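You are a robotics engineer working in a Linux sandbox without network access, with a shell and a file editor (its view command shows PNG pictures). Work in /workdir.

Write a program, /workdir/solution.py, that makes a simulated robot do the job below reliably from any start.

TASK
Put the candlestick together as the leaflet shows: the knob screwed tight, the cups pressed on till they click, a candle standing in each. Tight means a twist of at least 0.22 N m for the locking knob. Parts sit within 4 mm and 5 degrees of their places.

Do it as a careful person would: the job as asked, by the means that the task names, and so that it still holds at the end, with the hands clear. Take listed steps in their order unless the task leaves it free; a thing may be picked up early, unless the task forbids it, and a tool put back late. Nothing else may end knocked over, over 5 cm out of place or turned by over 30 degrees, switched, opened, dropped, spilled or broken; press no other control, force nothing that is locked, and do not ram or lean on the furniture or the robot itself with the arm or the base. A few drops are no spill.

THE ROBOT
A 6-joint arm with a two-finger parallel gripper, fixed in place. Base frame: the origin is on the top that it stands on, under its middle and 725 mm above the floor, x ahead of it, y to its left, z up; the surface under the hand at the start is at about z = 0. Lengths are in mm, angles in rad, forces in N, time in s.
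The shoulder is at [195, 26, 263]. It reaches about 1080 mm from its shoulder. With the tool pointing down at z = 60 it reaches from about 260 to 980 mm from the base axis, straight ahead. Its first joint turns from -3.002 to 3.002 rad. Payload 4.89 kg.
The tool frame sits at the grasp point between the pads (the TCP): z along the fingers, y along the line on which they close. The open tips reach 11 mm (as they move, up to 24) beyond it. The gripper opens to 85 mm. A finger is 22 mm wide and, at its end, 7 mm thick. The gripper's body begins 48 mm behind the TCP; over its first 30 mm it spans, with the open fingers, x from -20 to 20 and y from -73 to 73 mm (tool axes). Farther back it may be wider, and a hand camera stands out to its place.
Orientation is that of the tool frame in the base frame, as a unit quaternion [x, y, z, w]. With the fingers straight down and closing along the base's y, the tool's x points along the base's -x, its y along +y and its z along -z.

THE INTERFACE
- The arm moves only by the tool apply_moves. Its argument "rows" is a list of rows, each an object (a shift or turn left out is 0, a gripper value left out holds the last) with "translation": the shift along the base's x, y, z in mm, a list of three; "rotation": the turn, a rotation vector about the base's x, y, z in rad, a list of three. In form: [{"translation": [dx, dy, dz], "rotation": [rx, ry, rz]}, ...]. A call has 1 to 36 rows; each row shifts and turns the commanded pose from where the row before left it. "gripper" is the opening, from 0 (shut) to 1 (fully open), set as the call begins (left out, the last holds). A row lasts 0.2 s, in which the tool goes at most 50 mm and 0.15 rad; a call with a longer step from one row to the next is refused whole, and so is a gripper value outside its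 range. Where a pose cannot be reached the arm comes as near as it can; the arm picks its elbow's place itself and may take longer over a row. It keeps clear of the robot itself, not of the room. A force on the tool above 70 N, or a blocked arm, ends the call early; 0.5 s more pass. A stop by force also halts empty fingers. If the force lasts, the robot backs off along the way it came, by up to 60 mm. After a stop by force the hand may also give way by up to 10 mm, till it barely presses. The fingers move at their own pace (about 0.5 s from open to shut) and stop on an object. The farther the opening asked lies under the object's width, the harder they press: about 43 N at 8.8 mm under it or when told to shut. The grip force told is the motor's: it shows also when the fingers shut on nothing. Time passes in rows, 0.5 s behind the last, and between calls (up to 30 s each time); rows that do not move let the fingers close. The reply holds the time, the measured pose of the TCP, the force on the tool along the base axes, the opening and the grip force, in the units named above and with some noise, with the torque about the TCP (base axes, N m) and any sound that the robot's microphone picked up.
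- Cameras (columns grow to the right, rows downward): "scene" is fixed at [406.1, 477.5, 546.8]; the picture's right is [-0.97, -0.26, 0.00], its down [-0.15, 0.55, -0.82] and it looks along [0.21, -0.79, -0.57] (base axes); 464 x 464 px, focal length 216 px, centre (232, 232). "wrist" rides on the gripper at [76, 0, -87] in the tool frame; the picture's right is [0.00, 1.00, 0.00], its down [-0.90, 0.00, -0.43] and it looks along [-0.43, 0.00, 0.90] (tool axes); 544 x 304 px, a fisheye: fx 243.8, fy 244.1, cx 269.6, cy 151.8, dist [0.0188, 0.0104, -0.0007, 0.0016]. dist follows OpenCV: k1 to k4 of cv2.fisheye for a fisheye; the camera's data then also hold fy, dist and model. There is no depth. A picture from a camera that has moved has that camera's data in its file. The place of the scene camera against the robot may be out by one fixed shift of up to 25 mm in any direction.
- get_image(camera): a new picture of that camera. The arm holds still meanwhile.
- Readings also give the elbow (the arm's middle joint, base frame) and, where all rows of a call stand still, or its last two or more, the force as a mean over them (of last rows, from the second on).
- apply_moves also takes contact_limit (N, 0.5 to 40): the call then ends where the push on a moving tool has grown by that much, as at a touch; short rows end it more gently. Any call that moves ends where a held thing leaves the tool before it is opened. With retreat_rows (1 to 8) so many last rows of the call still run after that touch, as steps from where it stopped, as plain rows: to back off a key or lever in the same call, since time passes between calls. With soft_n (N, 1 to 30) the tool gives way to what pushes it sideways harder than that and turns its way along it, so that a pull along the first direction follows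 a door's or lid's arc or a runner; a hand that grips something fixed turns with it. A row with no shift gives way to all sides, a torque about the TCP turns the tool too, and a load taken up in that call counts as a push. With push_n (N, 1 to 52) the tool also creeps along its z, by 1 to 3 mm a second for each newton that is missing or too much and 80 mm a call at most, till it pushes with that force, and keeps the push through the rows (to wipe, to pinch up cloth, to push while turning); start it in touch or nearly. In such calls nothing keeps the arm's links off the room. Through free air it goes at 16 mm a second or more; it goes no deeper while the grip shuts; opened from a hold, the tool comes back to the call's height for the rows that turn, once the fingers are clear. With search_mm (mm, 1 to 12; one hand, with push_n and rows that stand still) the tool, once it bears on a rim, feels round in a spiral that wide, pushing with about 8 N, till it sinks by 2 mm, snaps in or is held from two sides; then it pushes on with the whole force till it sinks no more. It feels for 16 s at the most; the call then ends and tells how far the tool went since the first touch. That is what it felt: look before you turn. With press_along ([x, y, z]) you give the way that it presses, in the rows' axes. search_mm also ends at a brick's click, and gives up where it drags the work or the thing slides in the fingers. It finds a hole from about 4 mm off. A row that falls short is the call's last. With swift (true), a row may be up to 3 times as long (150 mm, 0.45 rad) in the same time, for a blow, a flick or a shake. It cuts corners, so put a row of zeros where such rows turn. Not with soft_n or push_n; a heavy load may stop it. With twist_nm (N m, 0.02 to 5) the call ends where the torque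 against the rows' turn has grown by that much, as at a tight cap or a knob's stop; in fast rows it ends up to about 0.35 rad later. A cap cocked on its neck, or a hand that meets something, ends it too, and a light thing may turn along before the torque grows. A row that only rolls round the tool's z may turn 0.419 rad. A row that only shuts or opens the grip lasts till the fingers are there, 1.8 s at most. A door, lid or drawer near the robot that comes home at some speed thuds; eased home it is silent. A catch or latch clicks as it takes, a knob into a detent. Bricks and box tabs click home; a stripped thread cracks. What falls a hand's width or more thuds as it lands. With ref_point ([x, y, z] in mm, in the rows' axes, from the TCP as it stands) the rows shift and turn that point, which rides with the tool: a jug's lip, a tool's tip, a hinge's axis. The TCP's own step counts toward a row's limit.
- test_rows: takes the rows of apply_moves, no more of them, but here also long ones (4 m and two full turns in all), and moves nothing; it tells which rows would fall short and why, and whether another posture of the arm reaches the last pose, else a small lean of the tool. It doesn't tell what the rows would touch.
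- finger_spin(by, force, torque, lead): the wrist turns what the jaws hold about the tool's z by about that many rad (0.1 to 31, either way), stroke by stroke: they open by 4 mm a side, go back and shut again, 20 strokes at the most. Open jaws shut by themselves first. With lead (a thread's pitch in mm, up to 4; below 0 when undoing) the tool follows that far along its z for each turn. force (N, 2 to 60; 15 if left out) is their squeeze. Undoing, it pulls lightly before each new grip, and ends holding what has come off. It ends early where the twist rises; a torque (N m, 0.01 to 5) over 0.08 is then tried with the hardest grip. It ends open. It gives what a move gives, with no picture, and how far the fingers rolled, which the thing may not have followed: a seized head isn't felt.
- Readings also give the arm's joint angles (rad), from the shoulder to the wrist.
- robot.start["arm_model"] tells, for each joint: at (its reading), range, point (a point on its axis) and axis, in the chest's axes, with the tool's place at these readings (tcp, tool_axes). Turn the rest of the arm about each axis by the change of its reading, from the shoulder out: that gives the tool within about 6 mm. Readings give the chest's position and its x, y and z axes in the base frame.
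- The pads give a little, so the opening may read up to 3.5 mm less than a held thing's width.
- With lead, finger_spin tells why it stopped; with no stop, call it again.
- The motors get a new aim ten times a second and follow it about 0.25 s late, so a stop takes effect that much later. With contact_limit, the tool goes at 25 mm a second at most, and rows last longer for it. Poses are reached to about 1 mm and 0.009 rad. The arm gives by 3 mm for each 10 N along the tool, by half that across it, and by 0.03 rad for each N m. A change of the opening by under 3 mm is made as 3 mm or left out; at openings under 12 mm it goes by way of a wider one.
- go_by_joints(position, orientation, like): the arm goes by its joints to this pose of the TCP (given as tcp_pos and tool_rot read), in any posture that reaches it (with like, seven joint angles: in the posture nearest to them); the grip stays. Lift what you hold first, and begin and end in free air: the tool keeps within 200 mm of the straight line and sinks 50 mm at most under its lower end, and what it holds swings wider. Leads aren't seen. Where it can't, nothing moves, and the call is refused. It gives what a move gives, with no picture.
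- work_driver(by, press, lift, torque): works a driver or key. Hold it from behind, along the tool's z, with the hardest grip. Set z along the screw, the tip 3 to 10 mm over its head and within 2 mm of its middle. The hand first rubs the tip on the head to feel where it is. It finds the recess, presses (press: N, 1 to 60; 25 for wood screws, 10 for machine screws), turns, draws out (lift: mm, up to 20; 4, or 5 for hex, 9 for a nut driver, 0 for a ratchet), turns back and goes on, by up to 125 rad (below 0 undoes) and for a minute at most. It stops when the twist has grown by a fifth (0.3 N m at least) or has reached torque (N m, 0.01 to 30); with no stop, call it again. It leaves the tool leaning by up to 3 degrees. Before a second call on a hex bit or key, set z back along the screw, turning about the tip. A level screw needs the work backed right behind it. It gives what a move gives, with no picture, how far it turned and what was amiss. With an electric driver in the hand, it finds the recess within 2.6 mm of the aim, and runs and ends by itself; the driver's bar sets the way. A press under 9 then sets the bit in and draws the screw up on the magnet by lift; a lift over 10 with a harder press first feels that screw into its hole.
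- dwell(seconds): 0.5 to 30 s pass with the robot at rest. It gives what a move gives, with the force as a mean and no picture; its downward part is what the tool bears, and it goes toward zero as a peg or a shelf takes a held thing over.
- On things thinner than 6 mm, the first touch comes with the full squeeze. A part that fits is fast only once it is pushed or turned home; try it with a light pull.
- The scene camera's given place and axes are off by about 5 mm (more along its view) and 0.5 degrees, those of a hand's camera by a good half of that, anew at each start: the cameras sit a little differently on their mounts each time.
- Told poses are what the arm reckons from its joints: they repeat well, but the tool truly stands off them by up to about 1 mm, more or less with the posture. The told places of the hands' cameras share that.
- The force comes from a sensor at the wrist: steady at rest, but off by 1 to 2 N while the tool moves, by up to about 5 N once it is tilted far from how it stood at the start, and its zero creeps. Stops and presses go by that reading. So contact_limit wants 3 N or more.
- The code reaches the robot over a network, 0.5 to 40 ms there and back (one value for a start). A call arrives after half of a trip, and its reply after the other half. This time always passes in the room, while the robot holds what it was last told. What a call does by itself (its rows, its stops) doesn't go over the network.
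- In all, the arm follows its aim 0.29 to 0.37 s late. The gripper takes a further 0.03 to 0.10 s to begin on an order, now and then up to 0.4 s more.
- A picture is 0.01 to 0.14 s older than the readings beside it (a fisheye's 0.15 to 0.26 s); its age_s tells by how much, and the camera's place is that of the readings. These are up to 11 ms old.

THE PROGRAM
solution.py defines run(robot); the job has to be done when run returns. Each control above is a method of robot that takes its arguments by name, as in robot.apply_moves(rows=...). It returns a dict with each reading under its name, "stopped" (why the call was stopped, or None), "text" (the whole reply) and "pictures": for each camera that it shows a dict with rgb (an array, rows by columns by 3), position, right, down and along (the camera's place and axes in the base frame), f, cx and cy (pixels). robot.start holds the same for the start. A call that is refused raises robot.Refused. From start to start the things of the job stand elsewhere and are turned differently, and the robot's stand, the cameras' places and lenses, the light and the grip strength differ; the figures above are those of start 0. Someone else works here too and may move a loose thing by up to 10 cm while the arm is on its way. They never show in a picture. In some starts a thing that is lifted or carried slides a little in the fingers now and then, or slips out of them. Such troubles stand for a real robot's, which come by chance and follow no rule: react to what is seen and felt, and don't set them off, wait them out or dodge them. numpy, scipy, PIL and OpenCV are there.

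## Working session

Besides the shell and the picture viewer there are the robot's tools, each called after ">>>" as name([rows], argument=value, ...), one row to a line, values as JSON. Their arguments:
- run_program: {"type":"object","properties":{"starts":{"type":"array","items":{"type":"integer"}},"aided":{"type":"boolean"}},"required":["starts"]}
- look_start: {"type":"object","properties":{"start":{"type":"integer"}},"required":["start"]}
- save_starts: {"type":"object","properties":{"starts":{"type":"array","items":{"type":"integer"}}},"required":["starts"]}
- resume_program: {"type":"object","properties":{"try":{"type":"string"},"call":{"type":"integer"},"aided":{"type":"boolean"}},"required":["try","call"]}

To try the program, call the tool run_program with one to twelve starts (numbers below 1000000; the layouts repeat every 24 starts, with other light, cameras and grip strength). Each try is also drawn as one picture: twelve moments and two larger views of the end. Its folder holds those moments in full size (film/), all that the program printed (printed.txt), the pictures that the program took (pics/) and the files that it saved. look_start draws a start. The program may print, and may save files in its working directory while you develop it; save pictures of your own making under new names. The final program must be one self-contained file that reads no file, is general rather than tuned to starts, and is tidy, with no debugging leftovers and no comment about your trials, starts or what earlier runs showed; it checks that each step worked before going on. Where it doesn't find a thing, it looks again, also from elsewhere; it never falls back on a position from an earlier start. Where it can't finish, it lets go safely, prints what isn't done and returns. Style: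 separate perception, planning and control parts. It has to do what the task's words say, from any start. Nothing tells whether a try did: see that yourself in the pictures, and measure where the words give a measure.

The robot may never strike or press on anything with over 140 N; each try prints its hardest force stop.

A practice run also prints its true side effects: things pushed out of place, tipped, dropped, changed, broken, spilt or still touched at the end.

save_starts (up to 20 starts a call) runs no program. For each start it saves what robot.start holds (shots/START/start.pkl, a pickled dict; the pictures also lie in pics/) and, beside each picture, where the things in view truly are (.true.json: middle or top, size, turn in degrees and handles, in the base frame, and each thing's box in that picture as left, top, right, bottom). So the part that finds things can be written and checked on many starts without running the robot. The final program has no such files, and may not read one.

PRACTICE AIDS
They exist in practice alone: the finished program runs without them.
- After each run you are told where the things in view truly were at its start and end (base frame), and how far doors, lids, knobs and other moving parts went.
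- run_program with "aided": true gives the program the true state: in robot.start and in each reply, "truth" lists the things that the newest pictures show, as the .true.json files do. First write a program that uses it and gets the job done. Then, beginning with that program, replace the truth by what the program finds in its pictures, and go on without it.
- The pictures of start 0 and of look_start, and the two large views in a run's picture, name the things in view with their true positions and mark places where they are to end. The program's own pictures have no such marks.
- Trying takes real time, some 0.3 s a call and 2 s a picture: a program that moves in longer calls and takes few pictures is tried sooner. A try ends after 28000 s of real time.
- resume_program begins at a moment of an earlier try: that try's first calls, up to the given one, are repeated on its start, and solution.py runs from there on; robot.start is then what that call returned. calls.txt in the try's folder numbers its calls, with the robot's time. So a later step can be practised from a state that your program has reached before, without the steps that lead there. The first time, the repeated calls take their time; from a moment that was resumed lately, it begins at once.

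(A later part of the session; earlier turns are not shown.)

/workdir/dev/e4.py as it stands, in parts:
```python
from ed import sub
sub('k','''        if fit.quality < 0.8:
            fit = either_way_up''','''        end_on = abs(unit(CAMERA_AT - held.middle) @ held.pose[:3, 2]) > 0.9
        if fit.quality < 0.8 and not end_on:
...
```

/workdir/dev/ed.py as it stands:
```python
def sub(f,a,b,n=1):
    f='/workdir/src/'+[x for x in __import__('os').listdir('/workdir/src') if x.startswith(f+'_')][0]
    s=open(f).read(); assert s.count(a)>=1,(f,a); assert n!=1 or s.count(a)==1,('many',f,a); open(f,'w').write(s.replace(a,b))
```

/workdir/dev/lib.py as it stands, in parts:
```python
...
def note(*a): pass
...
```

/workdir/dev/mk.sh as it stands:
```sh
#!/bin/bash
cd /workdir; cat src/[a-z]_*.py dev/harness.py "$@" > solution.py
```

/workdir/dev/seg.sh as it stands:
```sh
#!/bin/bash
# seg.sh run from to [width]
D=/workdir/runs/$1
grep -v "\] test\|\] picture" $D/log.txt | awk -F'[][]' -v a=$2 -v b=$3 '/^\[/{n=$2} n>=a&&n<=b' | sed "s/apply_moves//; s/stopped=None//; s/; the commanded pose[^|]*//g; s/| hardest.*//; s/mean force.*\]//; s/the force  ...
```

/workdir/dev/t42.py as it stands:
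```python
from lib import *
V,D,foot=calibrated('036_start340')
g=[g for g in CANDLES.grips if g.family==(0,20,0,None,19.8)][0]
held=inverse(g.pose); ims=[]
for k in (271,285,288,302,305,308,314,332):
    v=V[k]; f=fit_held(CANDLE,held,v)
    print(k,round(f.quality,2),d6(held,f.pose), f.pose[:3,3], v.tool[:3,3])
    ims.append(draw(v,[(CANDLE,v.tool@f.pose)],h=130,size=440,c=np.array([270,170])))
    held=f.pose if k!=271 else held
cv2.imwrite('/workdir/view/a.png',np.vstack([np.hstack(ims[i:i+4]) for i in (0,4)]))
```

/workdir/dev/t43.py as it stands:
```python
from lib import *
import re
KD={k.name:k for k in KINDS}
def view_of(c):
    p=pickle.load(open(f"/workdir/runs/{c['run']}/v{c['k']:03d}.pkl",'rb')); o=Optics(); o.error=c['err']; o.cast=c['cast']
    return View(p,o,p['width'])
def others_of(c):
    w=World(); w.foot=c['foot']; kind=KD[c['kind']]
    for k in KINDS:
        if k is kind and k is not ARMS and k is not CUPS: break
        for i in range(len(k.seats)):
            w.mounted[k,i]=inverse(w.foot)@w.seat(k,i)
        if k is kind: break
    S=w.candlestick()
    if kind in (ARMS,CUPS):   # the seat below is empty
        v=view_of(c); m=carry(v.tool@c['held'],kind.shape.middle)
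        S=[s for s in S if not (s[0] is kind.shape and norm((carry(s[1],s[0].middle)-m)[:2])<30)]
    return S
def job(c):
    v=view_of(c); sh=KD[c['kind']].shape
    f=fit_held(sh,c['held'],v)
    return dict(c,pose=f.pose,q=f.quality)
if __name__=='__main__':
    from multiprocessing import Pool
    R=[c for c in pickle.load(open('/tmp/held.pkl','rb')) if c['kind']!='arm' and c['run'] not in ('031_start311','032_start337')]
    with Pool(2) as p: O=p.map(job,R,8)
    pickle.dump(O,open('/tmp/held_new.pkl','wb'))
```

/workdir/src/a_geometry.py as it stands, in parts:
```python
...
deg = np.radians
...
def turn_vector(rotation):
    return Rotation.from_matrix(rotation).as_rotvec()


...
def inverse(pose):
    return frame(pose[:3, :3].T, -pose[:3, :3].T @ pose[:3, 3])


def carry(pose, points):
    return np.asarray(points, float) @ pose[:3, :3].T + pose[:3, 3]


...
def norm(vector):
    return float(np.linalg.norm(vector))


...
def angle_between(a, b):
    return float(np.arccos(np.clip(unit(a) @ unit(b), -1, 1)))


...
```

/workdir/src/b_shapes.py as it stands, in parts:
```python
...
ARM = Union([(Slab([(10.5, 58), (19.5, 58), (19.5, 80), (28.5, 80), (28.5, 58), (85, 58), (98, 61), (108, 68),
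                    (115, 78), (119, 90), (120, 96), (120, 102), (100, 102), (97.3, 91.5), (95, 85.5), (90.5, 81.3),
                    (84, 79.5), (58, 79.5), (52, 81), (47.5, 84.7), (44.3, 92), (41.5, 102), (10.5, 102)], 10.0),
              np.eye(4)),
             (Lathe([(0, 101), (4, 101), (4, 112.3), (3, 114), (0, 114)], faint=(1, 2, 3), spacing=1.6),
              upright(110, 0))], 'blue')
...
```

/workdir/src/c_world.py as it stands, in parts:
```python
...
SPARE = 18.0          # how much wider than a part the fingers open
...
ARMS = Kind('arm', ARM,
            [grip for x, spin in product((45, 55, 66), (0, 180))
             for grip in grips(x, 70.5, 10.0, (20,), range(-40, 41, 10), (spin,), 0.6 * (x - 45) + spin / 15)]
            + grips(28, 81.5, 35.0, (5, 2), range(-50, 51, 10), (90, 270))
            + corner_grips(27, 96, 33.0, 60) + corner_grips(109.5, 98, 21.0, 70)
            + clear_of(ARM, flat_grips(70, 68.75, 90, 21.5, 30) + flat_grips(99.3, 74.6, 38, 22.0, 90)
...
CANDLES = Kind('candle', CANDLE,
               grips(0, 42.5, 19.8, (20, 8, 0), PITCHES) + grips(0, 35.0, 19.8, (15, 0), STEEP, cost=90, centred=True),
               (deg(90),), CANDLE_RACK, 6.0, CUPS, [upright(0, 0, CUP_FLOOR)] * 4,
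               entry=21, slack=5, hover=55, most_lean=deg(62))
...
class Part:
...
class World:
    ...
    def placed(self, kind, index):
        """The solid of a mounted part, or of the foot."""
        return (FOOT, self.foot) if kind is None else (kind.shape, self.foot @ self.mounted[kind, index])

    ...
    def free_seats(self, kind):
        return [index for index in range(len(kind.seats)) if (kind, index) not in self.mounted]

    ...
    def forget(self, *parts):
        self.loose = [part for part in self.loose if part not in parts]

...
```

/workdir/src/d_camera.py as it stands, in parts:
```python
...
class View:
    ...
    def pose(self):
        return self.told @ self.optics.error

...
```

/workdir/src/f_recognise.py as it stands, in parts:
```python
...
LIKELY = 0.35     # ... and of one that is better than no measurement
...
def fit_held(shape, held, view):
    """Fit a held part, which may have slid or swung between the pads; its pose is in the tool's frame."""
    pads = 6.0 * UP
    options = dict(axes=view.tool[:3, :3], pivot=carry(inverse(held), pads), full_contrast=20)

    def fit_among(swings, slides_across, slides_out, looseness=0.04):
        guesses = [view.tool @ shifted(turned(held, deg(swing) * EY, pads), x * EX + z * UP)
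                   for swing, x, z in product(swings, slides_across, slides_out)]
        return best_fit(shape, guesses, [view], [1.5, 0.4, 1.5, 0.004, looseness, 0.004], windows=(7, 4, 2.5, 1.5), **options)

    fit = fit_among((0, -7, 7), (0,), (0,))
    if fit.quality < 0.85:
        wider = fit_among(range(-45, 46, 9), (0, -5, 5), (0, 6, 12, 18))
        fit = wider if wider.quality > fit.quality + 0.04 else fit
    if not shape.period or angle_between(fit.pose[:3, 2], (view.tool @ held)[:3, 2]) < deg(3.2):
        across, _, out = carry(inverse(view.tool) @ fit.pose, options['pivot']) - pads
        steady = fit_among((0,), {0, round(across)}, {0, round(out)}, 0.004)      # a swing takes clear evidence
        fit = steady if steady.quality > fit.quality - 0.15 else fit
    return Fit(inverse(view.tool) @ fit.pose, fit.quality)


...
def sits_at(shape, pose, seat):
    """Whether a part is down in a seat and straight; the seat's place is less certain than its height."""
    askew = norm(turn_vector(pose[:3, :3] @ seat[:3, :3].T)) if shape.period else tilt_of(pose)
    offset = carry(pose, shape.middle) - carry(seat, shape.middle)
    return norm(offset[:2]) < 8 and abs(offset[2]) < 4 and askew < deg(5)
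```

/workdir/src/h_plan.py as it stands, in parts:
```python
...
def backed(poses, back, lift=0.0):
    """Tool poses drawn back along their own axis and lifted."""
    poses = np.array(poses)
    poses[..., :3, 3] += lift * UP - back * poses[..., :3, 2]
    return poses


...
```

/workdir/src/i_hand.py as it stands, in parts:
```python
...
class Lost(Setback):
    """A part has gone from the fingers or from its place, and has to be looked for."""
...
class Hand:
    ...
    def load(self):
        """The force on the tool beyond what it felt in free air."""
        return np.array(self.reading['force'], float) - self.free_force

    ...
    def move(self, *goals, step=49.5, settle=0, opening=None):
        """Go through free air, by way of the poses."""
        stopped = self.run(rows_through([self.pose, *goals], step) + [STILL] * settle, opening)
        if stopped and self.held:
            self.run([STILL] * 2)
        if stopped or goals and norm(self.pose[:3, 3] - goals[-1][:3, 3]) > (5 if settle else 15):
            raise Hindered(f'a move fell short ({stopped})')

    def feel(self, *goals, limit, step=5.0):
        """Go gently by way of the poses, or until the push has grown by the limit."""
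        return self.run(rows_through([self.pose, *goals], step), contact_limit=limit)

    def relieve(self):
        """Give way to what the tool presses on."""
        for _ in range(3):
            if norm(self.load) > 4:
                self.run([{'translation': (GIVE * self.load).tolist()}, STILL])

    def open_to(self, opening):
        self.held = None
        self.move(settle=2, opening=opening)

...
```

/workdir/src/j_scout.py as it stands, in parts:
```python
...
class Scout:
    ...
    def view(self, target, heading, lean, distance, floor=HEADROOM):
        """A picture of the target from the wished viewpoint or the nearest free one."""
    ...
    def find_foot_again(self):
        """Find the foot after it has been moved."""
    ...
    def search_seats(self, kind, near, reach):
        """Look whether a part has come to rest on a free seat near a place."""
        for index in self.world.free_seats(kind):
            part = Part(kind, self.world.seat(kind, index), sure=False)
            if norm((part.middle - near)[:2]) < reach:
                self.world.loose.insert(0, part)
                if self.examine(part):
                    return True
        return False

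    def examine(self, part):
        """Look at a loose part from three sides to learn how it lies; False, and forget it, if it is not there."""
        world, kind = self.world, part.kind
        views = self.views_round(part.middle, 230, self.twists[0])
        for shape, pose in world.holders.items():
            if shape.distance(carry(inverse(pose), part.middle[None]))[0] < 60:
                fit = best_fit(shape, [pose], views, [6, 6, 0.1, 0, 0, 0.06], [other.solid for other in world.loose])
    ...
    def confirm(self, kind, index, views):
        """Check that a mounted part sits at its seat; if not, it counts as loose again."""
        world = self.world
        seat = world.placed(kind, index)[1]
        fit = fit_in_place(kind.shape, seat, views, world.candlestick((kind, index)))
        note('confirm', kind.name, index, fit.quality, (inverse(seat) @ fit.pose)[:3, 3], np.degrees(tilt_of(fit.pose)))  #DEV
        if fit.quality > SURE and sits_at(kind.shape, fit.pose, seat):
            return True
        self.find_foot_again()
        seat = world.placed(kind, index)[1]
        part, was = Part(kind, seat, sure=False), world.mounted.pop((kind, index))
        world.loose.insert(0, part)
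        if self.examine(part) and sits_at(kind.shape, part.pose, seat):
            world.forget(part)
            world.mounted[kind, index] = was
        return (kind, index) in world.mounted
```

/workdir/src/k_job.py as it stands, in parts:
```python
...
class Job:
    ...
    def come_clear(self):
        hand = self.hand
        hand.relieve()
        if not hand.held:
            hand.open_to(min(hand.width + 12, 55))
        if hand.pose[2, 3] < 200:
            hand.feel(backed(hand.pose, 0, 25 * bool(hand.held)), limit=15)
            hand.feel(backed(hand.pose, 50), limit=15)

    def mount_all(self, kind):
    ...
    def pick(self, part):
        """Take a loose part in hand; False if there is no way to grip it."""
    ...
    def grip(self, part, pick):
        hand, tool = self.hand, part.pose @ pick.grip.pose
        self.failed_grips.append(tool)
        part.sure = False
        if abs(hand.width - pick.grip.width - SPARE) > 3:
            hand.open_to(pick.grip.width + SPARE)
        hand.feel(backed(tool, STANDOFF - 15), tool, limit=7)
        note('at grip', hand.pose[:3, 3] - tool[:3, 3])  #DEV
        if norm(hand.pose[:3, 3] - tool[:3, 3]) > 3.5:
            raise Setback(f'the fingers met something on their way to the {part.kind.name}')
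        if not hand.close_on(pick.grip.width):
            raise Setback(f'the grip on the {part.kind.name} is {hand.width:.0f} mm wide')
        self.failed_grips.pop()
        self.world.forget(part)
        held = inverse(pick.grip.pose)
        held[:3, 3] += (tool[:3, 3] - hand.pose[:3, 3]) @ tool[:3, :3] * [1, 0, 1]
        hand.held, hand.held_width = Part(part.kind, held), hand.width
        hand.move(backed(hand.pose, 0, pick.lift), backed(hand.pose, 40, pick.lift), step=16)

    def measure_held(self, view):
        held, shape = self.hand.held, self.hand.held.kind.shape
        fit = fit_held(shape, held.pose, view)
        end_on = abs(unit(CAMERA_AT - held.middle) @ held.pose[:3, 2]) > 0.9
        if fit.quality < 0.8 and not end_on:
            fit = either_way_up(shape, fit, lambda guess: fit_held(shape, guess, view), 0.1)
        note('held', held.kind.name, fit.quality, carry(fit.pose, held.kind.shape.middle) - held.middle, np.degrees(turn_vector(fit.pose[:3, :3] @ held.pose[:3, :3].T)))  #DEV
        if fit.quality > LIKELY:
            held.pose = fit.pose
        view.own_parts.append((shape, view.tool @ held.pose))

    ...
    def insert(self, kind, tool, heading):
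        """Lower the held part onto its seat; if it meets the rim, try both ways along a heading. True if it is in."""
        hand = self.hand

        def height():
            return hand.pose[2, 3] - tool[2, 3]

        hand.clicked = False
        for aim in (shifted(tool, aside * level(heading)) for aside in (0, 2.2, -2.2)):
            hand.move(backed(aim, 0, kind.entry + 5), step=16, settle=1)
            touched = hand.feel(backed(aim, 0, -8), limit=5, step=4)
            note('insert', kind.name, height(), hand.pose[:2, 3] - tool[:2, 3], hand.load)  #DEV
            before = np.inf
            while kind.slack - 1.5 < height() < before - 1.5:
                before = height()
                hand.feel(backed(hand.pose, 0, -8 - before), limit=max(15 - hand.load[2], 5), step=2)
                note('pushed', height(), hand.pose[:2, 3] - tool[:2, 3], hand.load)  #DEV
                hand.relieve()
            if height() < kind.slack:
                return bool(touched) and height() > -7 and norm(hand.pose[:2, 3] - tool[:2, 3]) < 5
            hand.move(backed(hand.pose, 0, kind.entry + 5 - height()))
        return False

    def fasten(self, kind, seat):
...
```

View /workdir/view/a.png

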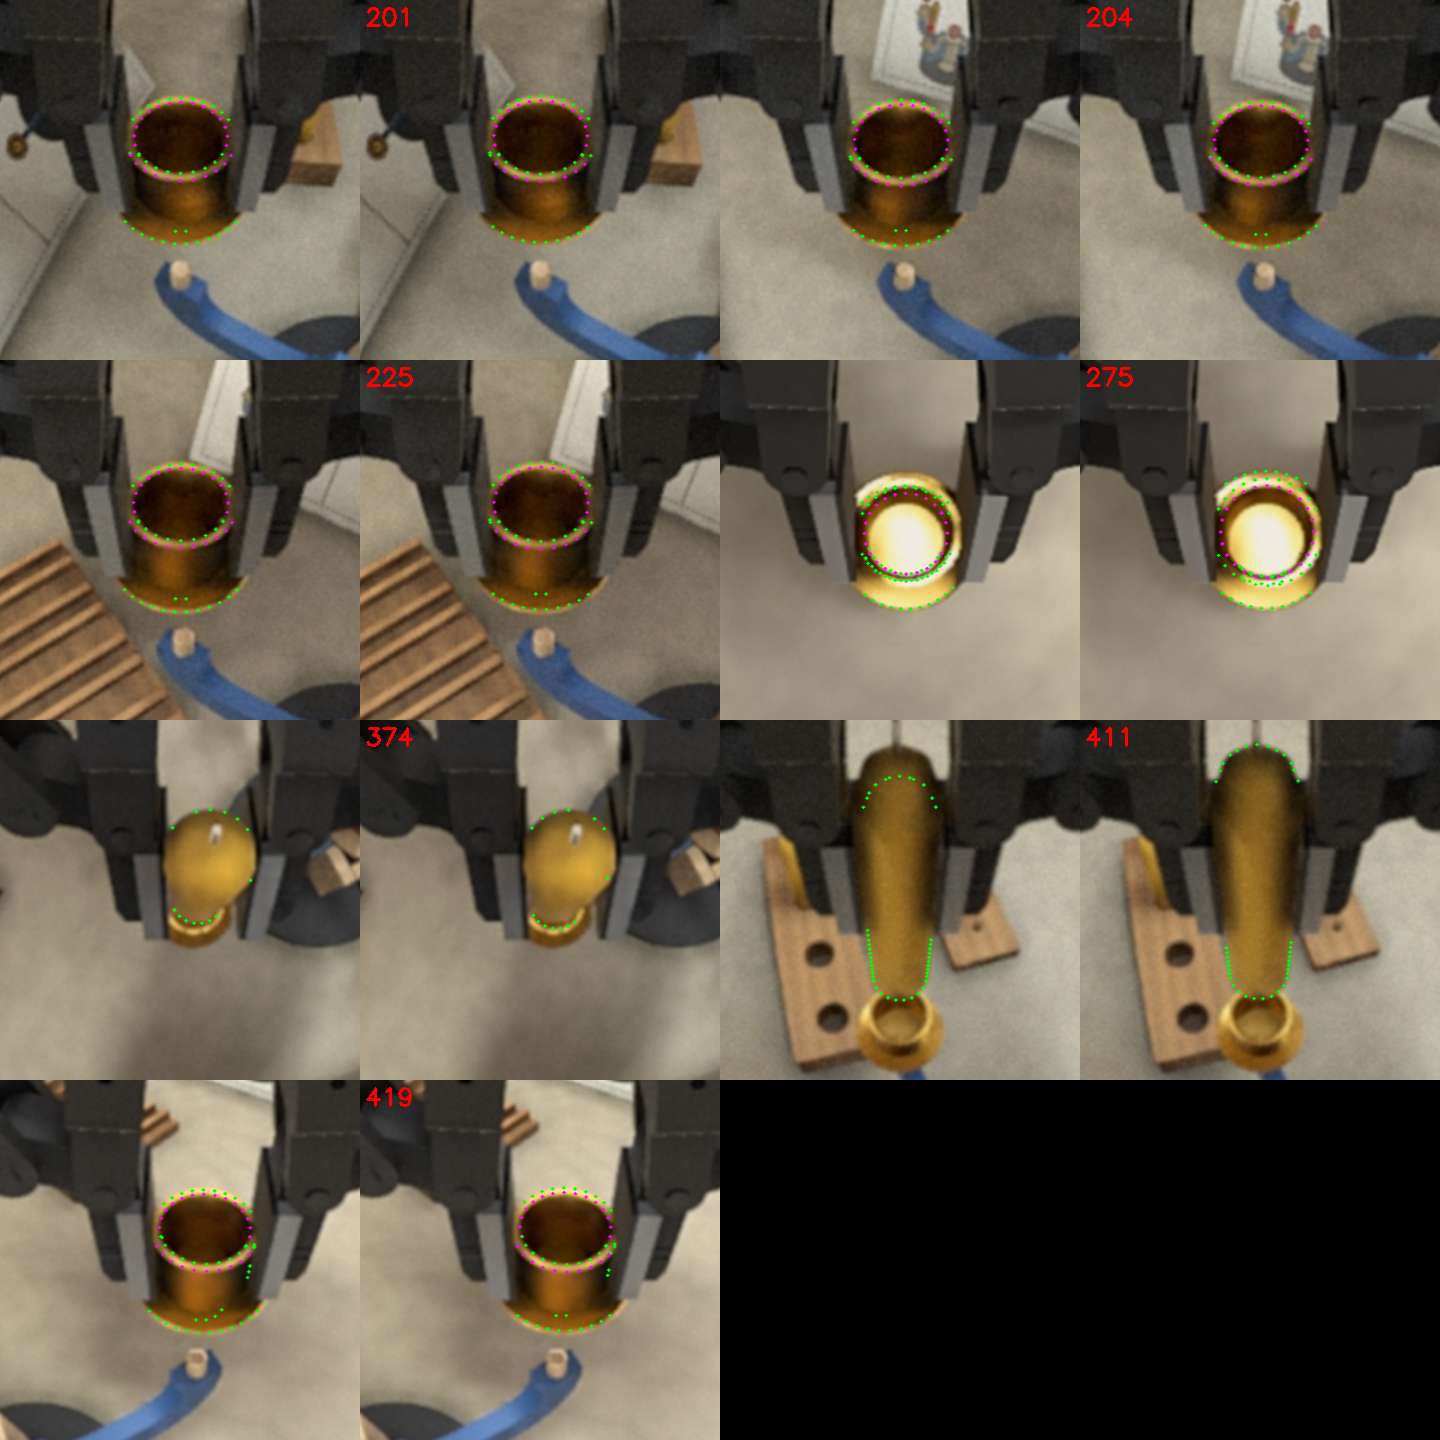

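```bash
cd /workdir && dev/seg.sh 036_start340 283 312 230
```

```text
[284] t=537.9  7 {} p=[319.1, -405.7, 238.4] q=[-1.286, 0.066] F=[-0.6, -0.1, -0.8] M=[0.02, -0.1, 0.01] w=19.6 g=33.1  
   # held candle 0.85 [-0.3 -0.0 12.3] [0.0 -6.0 0.0]
   # carrier 3 0.72 [0.0 1.3 -0.2] [-0.5 -0.5 0.0]
[287] t=541.1  3 {} p=[318.9, -408.2, 250.7] q=[-1.314, 0.089] F=[-0.5, 0.1, -0.6] M=[0.0, -0.08, 0.0] w=19.6 g=32.7  
   # held candle 0.67 [0.2 -0.1 -0.8] [-0.0 0.1 -0.0]
   # carrier 3 0.73 [0.7 -0.7 0.1] [-0.7 -0.7 -0.0]
[289] t=546.0  3 {} p=[318.8, -408.4, 220.1] q=[-1.314, 0.129] F=[-0.5, -0.6, -0.1] M=[0.09, -0.08, 0.02] w=19.6 g=32.6  
[290] t=548.0  9 {contact_limit: 5} p=[319.7, -409.7, 201.8] q=[-1.312, 0.161] F=[-0.2, -0.5, 1.7] M=[0.02, -0.08, 0.0] w=19.6 g=32.6 stopped=stopped in row 8: TOUCH
   # insert candle 7.35 [0.7 -1.0] [0.3 -0.6 2.3]
[291] t=549.6  8 {contact_limit: np.float64(12.7)} p=[319.4, -410.1, 201.6] q=[-1.314, 0.161] F=[-0.3, -0.9, 2.5] M=[0.08, -0.12, 0.01] w=19.6 g=32.7 stopped=stopped in row 5: TOUCH
   # pushed 7.15 [0.4 -1.4] [0.2 -1.0 3.1]
[292] t=550.4  1 {} p=[318.8, -408.9, 220.0] q=[-1.314, 0.131] F=[-0.2, -0.3, -0.7] M=[0.06, -0.05, 0.0] w=19.6 g=32.4  
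[293] t=551.5  2 {} p=[319.7, -406.7, 220.5] q=[-1.311, 0.127] F=[-0.5, -0.5, -1.0] M=[0.09, -0.09, 0.0] w=19.6 g=33.0  
[294] t=553.4  9 {contact_limit: 5} p=[319.7, -407.1, 202.0] q=[-1.311, 0.155] F=[-0.4, -0.7, 1.6] M=[0.06, -0.1, 0.02] w=19.6 g=32.2 stopped=stopped in row 7: TOUCH
   # insert candle 7.55 [0.7 1.6] [0.1 -0.8 2.2]
[295] t=554.9  8 {contact_limit: np.float64(12.8)} p=[320.0, -407.5, 201.7] q=[-1.311, 0.157] F=[-0.2, -0.8, 2.5] M=[0.04, -0.1, 0.0] w=19.6 g=33.0 stopped=stopped in row 5: TOUCH
   # pushed 7.25 [1.0 1.2] [0.3 -0.9 3.1]
[296] t=555.7  1 {} p=[320.1, -406.0, 220.3] q=[-1.311, 0.127] F=[-0.4, -0.1, -0.9] M=[0.03, -0.08, -0.01] w=19.6 g=33.1  
[297] t=556.8  2 {} p=[318.6, -411.8, 220.1] q=[-1.316, 0.136] F=[-0.4, -0.1, -0.1] M=[0.01, -0.06, 0.01] w=19.6 g=33.1  
[298] t=559.2  9 {contact_limit: 5} p=[318.7, -411.0, 187.7] q=[-1.316, 0.185] F=[0.6, -2.7, 1.6] M=[-0.16, -0.19, -0.03] w=19.6 g=33.2  
   # insert candle -6.75 [-0.3 -2.3] [1.1 -2.8 2.2]
[299] t=560.7  4 {} p=[318.5, -410.2, 248.0] q=[-1.319, 0.087] F=[-0.8, 0.8, -18.5] M=[-0.47, -0.57, -0.02] w=20.0 g=32.7  
[301] t=562.0  3 {} p=[318.8, -409.0, 250.1] q=[-1.309, 0.099] F=[-1.1, -0.4, -17.2] M=[-0.49, -0.51, 0.03] w=20.0 g=32.7  
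   # held candle 0.63 [-9.1 0.7 2.9] [-0.1 -17.0 -0.0]
   # carrier 3 0.00 [2.7 -2.2 0.0] [0.0 0.2 0.0]
[304] t=569.9  13 {} p=[263.6, -286.3, 429.3] q=[-1.203, -0.222] F=[0.7, -0.9, -20.8] M=[0.21, -0.48, -0.03] w=20.0 g=33.1  
[307] t=573.6  15 {} p=[305.1, -274.2, 429.2] q=[-1.353, -0.272] F=[-0.7, -0.9, -19.2] M=[-0.34, -0.2, 0.0] w=20.0 g=32.9  
[310] t=578.1  18 {} p=[201.3, -294.5, 297.3] q=[-1.504, -0.41] F=[0.0, 0.2, -0.9] M=[-0.01, 0.0, 0.0] w=19.6 g=32.7   | heard: thud, thud
   # SETBACK there is no free way for the arm
```

```bash
cd /workdir/dev && python - <<'E'
from ed import sub
sub('f',"""    if fit.quality < 0.85:
        wider""","""    if fit.quality < 0.8:
        wider""")
sub('f',"""    if not shape.period or angle_between(fit.pose[:3, 2], (view.tool @ held)[:3, 2]) < deg(3.2):
        across, _, out = carry(inverse(view.tool) @ fit.pose, options['pivot']) - pads
        steady = fit_among((0,), {0, round(across)}, {0, round(out)}, 0.004)      # a swing takes clear evidence
        fit = steady if steady.quality > fit.quality - 0.15 else fit
""","""    slight = angle_between(fit.pose[:3, 2], (view.tool @ held)[:3, 2]) < deg(3.2)
    if slight or not shape.period:      # a swing takes clear evidence
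        across, _, out = carry(inverse(view.tool) @ fit.pose, options['pivot']) - pads
        steady = fit_among((0,), {0, round(across)}, {0, round(out)}, 0.004)
        fit = steady if steady.quality > fit.quality - (0.25 if slight and not shape.period else 0.15) else fit
""")
sub('k',"if fit.quality < 0.8 and not end_on:","if fit.quality < 0.7 and not end_on:")
sub('k',"""        if fit.quality > LIKELY:
            held.pose""","""        if fit.quality > 0.25:
            held.pose""")
sub('i',"""    def open_to(self, opening):""","""    def lift(self, rise):
        \"\"\"Draw the held part straight up; False if it sticks.\"\"\"
        goal = backed(self.pose, 0, rise)
        for limit in (4, 5, 6):
            if not self.feel(goal, limit=limit, step=3):
                return True
            note('lift stopped', goal[2, 3] - self.pose[2, 3], self.load)  #DEV
            self.relieve()
        return False

    def open_to(self, opening):""")
sub('k',"""        self.failed_grips.pop()
        self.world.forget(part)
        held = inverse(pick.grip.pose)
        held[:3, 3] += (tool[:3, 3] - hand.pose[:3, 3]) @ tool[:3, :3] * [1, 0, 1]
        hand.held, hand.held_width = Part(part.kind, held), hand.width
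        hand.move(backed(hand.pose, 0, pick.lift), backed(hand.pose, 40, pick.lift), step=16)
""","""        self.world.forget(part)
        held = inverse(pick.grip.pose)
        held[:3, 3] += (tool[:3, 3] - hand.pose[:3, 3]) @ tool[:3, :3] * [1, 0, 1]
        hand.held, hand.held_width = Part(part.kind, held), hand.width
        if not hand.lift(pick.lift):
            hand.open_to(hand.held_width + SPARE)
            raise Lost(part, 'sticks')
        self.failed_grips.pop()
        hand.move(backed(hand.pose, 40), step=16)
""")
sub('k',"""            if height() < kind.slack:
                return bool(touched) and height() > -7 and norm(hand.pose[:2, 3] - tool[:2, 3]) < 5
            hand.move(backed(hand.pose, 0, kind.entry + 5 - height()))
        return False
""","""            past_rim = height() < kind.slack
            if past_rim and touched and height() > -7 and norm(hand.pose[:2, 3] - tool[:2, 3]) < 5:
                return True
            if not hand.lift(kind.entry + 5 - height()):      # what sticks is in, and only has to go home
                hand.feel(backed(hand.pose, 0, -kind.entry), limit=10, step=2)
                return True
            if past_rim:
                break
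        return False
""")
sub('k',"""        if not hand.held:
            hand.open_to(min(hand.width + 12, 55))
        if hand.pose[2, 3] < 200:
            hand.feel(backed(hand.pose, 0, 25 * bool(hand.held)), limit=15)
            hand.feel(backed(hand.pose, 50), limit=15)
""","""        if not hand.held:
            hand.open_to(min(hand.width + 12, 55))
        if hand.pose[2, 3] < 200 and (not hand.held or hand.lift(25)):
            hand.feel(backed(hand.pose, 50), limit=15)
""")
sub('j',"""        \"\"\"Look whether a part has come to rest on a free seat near a place.\"\"\"
        for index in self.world.free_seats(kind):
            part = Part(kind, self.world.seat(kind, index), sure=False)
            if norm((part.middle - near)[:2]) < reach:
                self.world.loose.insert(0, part)
                if self.examine(part):
                    return True
        return False
""","""        \"\"\"Look whether a part has come to rest on a free seat near a place.\"\"\"
        seats = {index: Part(kind, self.world.seat(kind, index)) for index in self.world.free_seats(kind)}
        return any(self.examine_seat(kind, index) for index, seat in seats.items() if norm((seat.middle - near)[:2]) < reach)

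    def examine_seat(self, kind, index):
        \"\"\"Look for a part at a free seat; if it sits right and needs no fastening, it counts as mounted.\"\"\"
        world, seat = self.world, self.world.seat(kind, index)
        part = Part(kind, seat, sure=False)
        world.loose.insert(0, part)
        found = self.examine(part)
        if found and kind in (ARMS, CANDLES) and sits_at(kind.shape, part.pose, seat):
            world.forget(part)
            world.mounted[kind, index] = inverse(world.foot) @ seat
        return found
""")
sub('j',"""        self.find_foot_again()
        seat = world.placed(kind, index)[1]
        part, was = Part(kind, seat, sure=False), world.mounted.pop((kind, index))
        world.loose.insert(0, part)
        if self.examine(part) and sits_at(kind.shape, part.pose, seat):
            world.forget(part)
            world.mounted[kind, index] = was
        return (kind, index) in world.mounted
""","""        self.find_foot_again()
        del world.mounted[kind, index]
        self.examine_seat(kind, index)
        return (kind, index) in world.mounted
""")
E
cat > t49.py <<'E'
from t43 import *
def old(c):
    import builtins
    v=view_of(c); sh=KD[c['kind']].shape
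    f=fit_held(sh,c['held'],v)
    return dict(c,pose=f.pose,q=f.quality)
if __name__=='__main__':
    from multiprocessing import Pool
    R=[c for c in pickle.load(open('/tmp/held.pkl','rb')) if c['kind']=='arm' and c['run'] not in ('031_start311','032_start337')]
    print(len(R))
    with Pool(2) as p: O=p.map(old,R,8)
    pickle.dump(O,open('/tmp/held_arm.pkl','wb'))
    o=np.array([float(c['note'].split()[1]) for c in O]); n=np.array([c['q'] for c in O])
    print(np.percentile(o,[0,1,5,25,50]).round(2),np.percentile(n,[0,1,5,25,50]).round(2))
    for i,c in enumerate(O):
        sh=ARM
        a=re.findall(r'\[(.*?)\]',c['note']); om,orot=(np.array(list(map(float,x.split()))) for x in a)
        nm=carry(c['pose'],sh.middle)-carry(c['held'],sh.middle); nr=np.degrees(turn_vector(c['pose'][:3,:3]@c['held'][:3,:3].T))
        if norm(om-nm)>1.2 or norm(orot-nr)>1.2 or norm(nm)>3: print(i,c['run'],c['k'],c['fam'],'|',c['note'],'| new %.2f'%c['q'],nm.round(1),nr.round(1))
E
time python t49.py
```

```text
252
[0.16 0.2  0.64 0.82 0.88] [0.12 0.22 0.58 0.69 0.76]
7 026_start221 76 55 20 10 180 10.00 | arm 0.80 [-0.2 -0.1 4.3] [0.1 -4.8 0.1] | new 0.78 [-0.4 -0.1  4.8] [ 0.1 -4.8 -0. ]
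27 026_start237 77 55 20 -10 0 10.00 | arm 0.91 [-0.4 0.2 0.3] [0.0 0.2 0.0] | new 0.89 [-1.5  0.2 -0.4] [ 0.  -4.6  0. ]
35 028_start240 85 28 5 -30 270 35.00 | arm 0.60 [-0.0 0.7 0.8] [-0.2 0.2 0.3] | new 0.60 [-0.   0.7  2.6] [-0.2  0.2  0.3]
39 028_start241 65 45 20 0 0 10.00 | arm 0.90 [-0.6 -0.4 4.2] [0.2 5.6 0.4] | new 0.74 [-1.  -0.1  4.3] [0.2 5.5 0.2]
40 028_start241 85 45 20 0 0 10.00 | arm 0.79 [-0.6 -0.1 4.4] [0.1 4.7 0.2] | new 0.65 [-0.3  0.   4.4] [0.1 4.6 0. ]
43 028_start242 62 45 20 0 0 10.00 | arm 0.93 [-1.6 -0.0 3.1] [0.1 4.4 -0.0] | new 0.84 [-1.9  0.   3.5] [ 0.1  4.4 -0. ]
45 028_start244 34 45 20 0 0 10.00 | arm 0.84 [-0.9 0.2 23.0] [0.2 33.7 -0.2] | new 0.82 [-0.5  0.2 23.5] [ 0.2 33.7 -0.2]
51 028_start246 79 45 20 0 0 10.00 | arm 0.93 [-0.1 -0.0 -0.2] [-0.2 0.0 -0.1] | new 0.74 [ 0.9  0.2 -0.9] [-0.1  0.  -0. ]
52 028_start246 93 45 20 0 0 10.00 | arm 0.94 [-0.1 -0.1 0.7] [-0.1 0.1 -0.0] | new 0.82 [ 0.5  0.2 -0.7] [-0.   0.1 -0. ]
53 028_start246 108 45 20 0 0 10.00 | arm 0.81 [-0.3 -0.1 0.4] [-0.1 0.3 -0.0] | new 0.65 [-0.   0.2 -1. ] [-0.1  0.2 -0. ]
61 028_start250 76 55 20 10 0 10.00 | arm 0.67 [10.0 0.6 24.6] [0.0 45.8 0.1] | new 0.52 [-0.6  0.5  0.2] [0.3 6.4 0.1]
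62 028_start250 104 55 20 -10 180 10.00 | arm 0.84 [0.2 -0.2 -0.3] [0.1 0.1 0.0] | new 0.79 [-1.2 -0.2 -0.4] [0.1 0.1 0. ]
74 029_start275 111 109.50 -55 90 | arm 0.22 [-0.2 0.8 -2.2] [-0.1 -0.0 0.1] | new 0.24 [-7.9  0.3  2.9] [-0.   0.1  0.3]
75 029_start275 204 109.50 50 270 | arm 0.43 [2.8 0.0 7.3] [-0.6 -6.4 0.6] | new 0.38 [2.3 0.1 7.8] [-0.6 -6.4  0.6]
78 029_start277 48 55 20 -10 0 10.00 | arm 0.90 [-2.1 0.1 5.8] [-0.0 7.8 -0.0] | new 0.66 [-2.2  0.1  5.7] [-0.   7.8 -0. ]
84 029_start281 253 27 -50 90 | arm 0.37 [-4.4 -0.2 10.0] [-0.1 5.4 0.1] | new 0.28 [ 0.4 -0.3 -0.5] [-0.   0.1  0.2]
85 029_start281 269 45 20 0 180 10.00 | arm 0.78 [-5.7 -0.0 -1.1] [-0.0 0.1 -0.1] | new 0.73 [-6.3 -0.  -1.4] [-0.   0.  -0.1]
87 029_start282 203 27 -55 90 | arm 0.79 [-1.9 0.2 0.7] [-0.2 -0.2 -0.3] | new 0.75 [-2.5  0.2  1.7] [-0.2 -0.2 -0.3]
92 029_start283 77 109.50 -55 90 | arm 0.16 [2.9 1.6 -1.5] [-0.0 8.9 0.0] | new 0.20 [-23.4  -1.   10.2] [  0.1 -50.7   0.5]
110 030_start282 80 109.50 -60 90 | arm 0.57 [-8.9 0.3 7.1] [0.2 4.4 0.3] | new 0.50 [-8.   0.2  8. ] [0.2 4.3 0.3]
115 030_start287 77 55 20 -10 0 10.00 | arm 0.89 [-1.2 -0.2 -0.1] [-0.0 0.1 0.0] | new 0.76 [-1.8 -0.2 -0.8] [-0.  -4.2  0. ]
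120 030_start290 207 28 5 0 90 35.00 | arm 0.78 [-1.6 -0.6 1.7] [-0.2 -0.1 0.0] | new 0.70 [-1.9 -0.6  2.8] [-0.2 -0.1  0.1]
125 030_start293 48 45 20 0 0 10.00 | arm 0.86 [-1.8 0.1 8.5] [0.0 13.8 -0.3] | new 0.65 [-0.  -0.1  4.6] [ 0.1  9.3 -0.2]
129 030_start293 176 109.50 -65 270 | arm 0.17 [-22.6 -0.4 4.3] [0.1 -49.0 -0.2] | new 0.12 [-20.9  -0.4   4.3] [  0.1 -48.8  -0.1]
133 030_start297 161 27 -55 270 | arm 0.68 [-2.4 -0.4 2.1] [0.1 0.1 0.3] | new 0.66 [-1.9 -0.4  2.6] [0.1 0.1 0.3]
143 030_start303 191 27 -55 270 | arm 0.78 [-3.0 -0.2 2.1] [0.3 0.1 0.3] | new 0.74 [-2.7 -0.2  2.8] [0.3 0.1 0.3]
146 031_start287 77 55 20 -10 0 10.00 | arm 0.91 [-0.7 0.0 -0.2] [-0.0 0.1 0.0] | new 0.71 [-2.8  0.  -0.8] [ 0.  -3.9  0. ]
149 031_start293 34 45 20 0 0 10.00 | arm 0.91 [-1.6 0.2 13.0] [0.1 21.3 -0.2] | new 0.71 [-1.3  0.2 12.6] [ 0.1 21.3 -0.2]
160 031_start305 34 45 20 0 0 10.00 | arm 0.84 [-0.7 -0.1 -0.5] [0.1 -0.1 0.0] | new 0.70 [ 0.6 -0.1  0.1] [ 0.1 -0.1  0. ]
165 031_start308 99 109.50 -55 90 | arm 0.18 [1.5 1.8 -1.4] [-0.1 8.4 0.2] | new 0.16 [-5.7  1.4  0.4] [ -0.1 -10.2   0.1]
166 031_start308 124 27 -55 270 | arm 0.74 [-3.0 -0.0 1.8] [-0.1 -0.2 0.6] | new 0.73 [-2.9 -0.   2.2] [-0.1 -0.2  0.6]
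168 031_start308 179 45 20 0 0 10.00 | arm 0.68 [-8.3 -0.3 5.3] [0.0 -28.2 0.2] | new 0.53 [-4.   0.  12.8] [ 0.  -8.7  0.2]
173 031_start314 69 27 -60 270 | arm 0.72 [-2.7 -0.3 2.6] [0.3 -0.5 0.2] | new 0.69 [-2.6 -0.3  3.4] [ 0.3 -0.5  0.2]
174 031_start314 112 45 20 0 0 10.00 | arm 0.93 [-9.0 -0.0 -0.7] [0.0 0.1 0.0] | new 0.91 [-8.9  0.  -1.6] [0. 0. 0.]
177 031_start314 235 27 -60 90 | arm 0.71 [-2.0 0.2 1.8] [-0.1 0.2 -0.5] | new 0.71 [-1.8  0.2  2.4] [-0.1  0.2 -0.5]
179 031_start314 262 45 20 0 0 10.00 | arm 0.65 [-10.9 0.2 -3.9] [0.1 -8.0 -0.2] | new 0.82 [-12.8   0.1  -0.6] [ 0.  -0.1 -0.1]
181 031_start319 240 109.50 -65 270 | arm 0.23 [-1.2 -1.0 3.3] [-0.1 -0.0 0.1] | new 0.34 [ 4.4 -0.5 -2.9] [ 0.3 35.3 -0.3]
184 031_start319 333 27 -65 90 | arm 0.63 [-4.5 1.0 5.0] [-0.3 0.3 -0.2] | new 0.57 [-4.7  0.9  6.2] [-0.2  0.3 -0.2]
186 031_start319 422 45 20 0 0 10.00 | arm 0.81 [-1.2 0.2 23.0] [0.1 32.4 -0.0] | new 0.74 [-1.   0.2 23.5] [ 0.1 32.4 -0. ]
192 032_start335 62 45 20 0 0 10.00 | arm 0.92 [-6.5 0.1 -0.2] [-0.0 0.2 -0.2] | new 0.78 [-6.   0.1 -0.9] [ 0.   0.1 -0.2]
198 032_start336 77 28 5 -30 270 35.00 | arm 0.63 [-0.1 0.1 -1.0] [-0.0 0.2 0.0] | new 0.59 [ 1.7  0.1 -0.1] [-0.   0.2  0. ]
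204 032_start346 48 45 20 0 0 10.00 | arm 0.87 [-0.3 0.3 2.9] [0.0 4.8 -0.3] | new 0.74 [-0.3  0.3  3. ] [ 0.   4.8 -0.3]
205 032_start346 66 55 20 10 0 10.00 | arm 0.78 [0.7 0.3 -3.0] [-0.1 0.1 -0.2] | new 0.62 [ 0.7  0.3 -3.5] [-0.1  0.1 -0.2]
226 036_start346 62 55 20 10 0 10.00 | arm 0.70 [0.1 0.2 -1.1] [0.1 0.0 -0.0] | new 0.63 [ 0.5  0.3 -2.9] [ 0.1  0.1 -0. ]
247 036_start377 76 45 20 0 180 10.00 | arm 0.91 [0.8 -0.1 3.9] [0.0 -6.3 -0.1] | new 0.85 [ 0.2 -0.1  4. ] [ 0.  -6.3 -0.1]
250 036_start381 62 55 20 0 0 10.00 | arm 0.78 [-1.1 -0.1 4.0] [0.1 3.7 -0.0] | new 0.61 [-1.2 -0.1  3.8] [ 0.1  3.6 -0. ]
251 036_start381 76 55 20 -10 0 10.00 | arm 0.86 [-1.2 -0.2 0.3] [-0.0 0.3 -0.0] | new 0.81 [-2.7 -0.1 -0.3] [-0.  -4.9  0.1]
real	3m50.712s
user	7m33.996s
sys	0m1.067s
```

```bash
cd /workdir/dev && python - <<'E'
from ed import sub
sub('f',"""    if fit.quality < 0.8:
        wider""","""    if fit.quality < 0.85:
        wider""")
sub('f',"""    options = dict(axes=view.tool[:3, :3], pivot=carry(inverse(held), pads), full_contrast=20)
""","""    options = dict(axes=view.tool[:3, :3], pivot=carry(inverse(held), pads))
    if not shape.period:
        options['full_contrast'] = 20       # the shading of a round part passes for faint edges
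""")
sub('k',"if fit.quality > 0.25:","if fit.quality > LIKELY:")
E
python t42.py | head -3; cd .. && dev/mk.sh && python -c "import ast;ast.parse(open('solution.py').read())"
```

```text
271 0.82 [ 0.12  0.13 -0.28 -0.05  0.1   0.  ] [-0.12  0.13 66.25] [ 397.   -272.33  237.89]
285 0.68 [-0.65  0.35  0.02  0.08  0.09  0.  ] [ 0.65  0.35 65.95] [ 319.48 -405.38  238.03]
288 0.57 [ 0.46 -0.16 -0.29 -0.11  0.01 -0.  ] [ 0.19  0.19 66.24] [ 318.96 -408.05  250.64]
```

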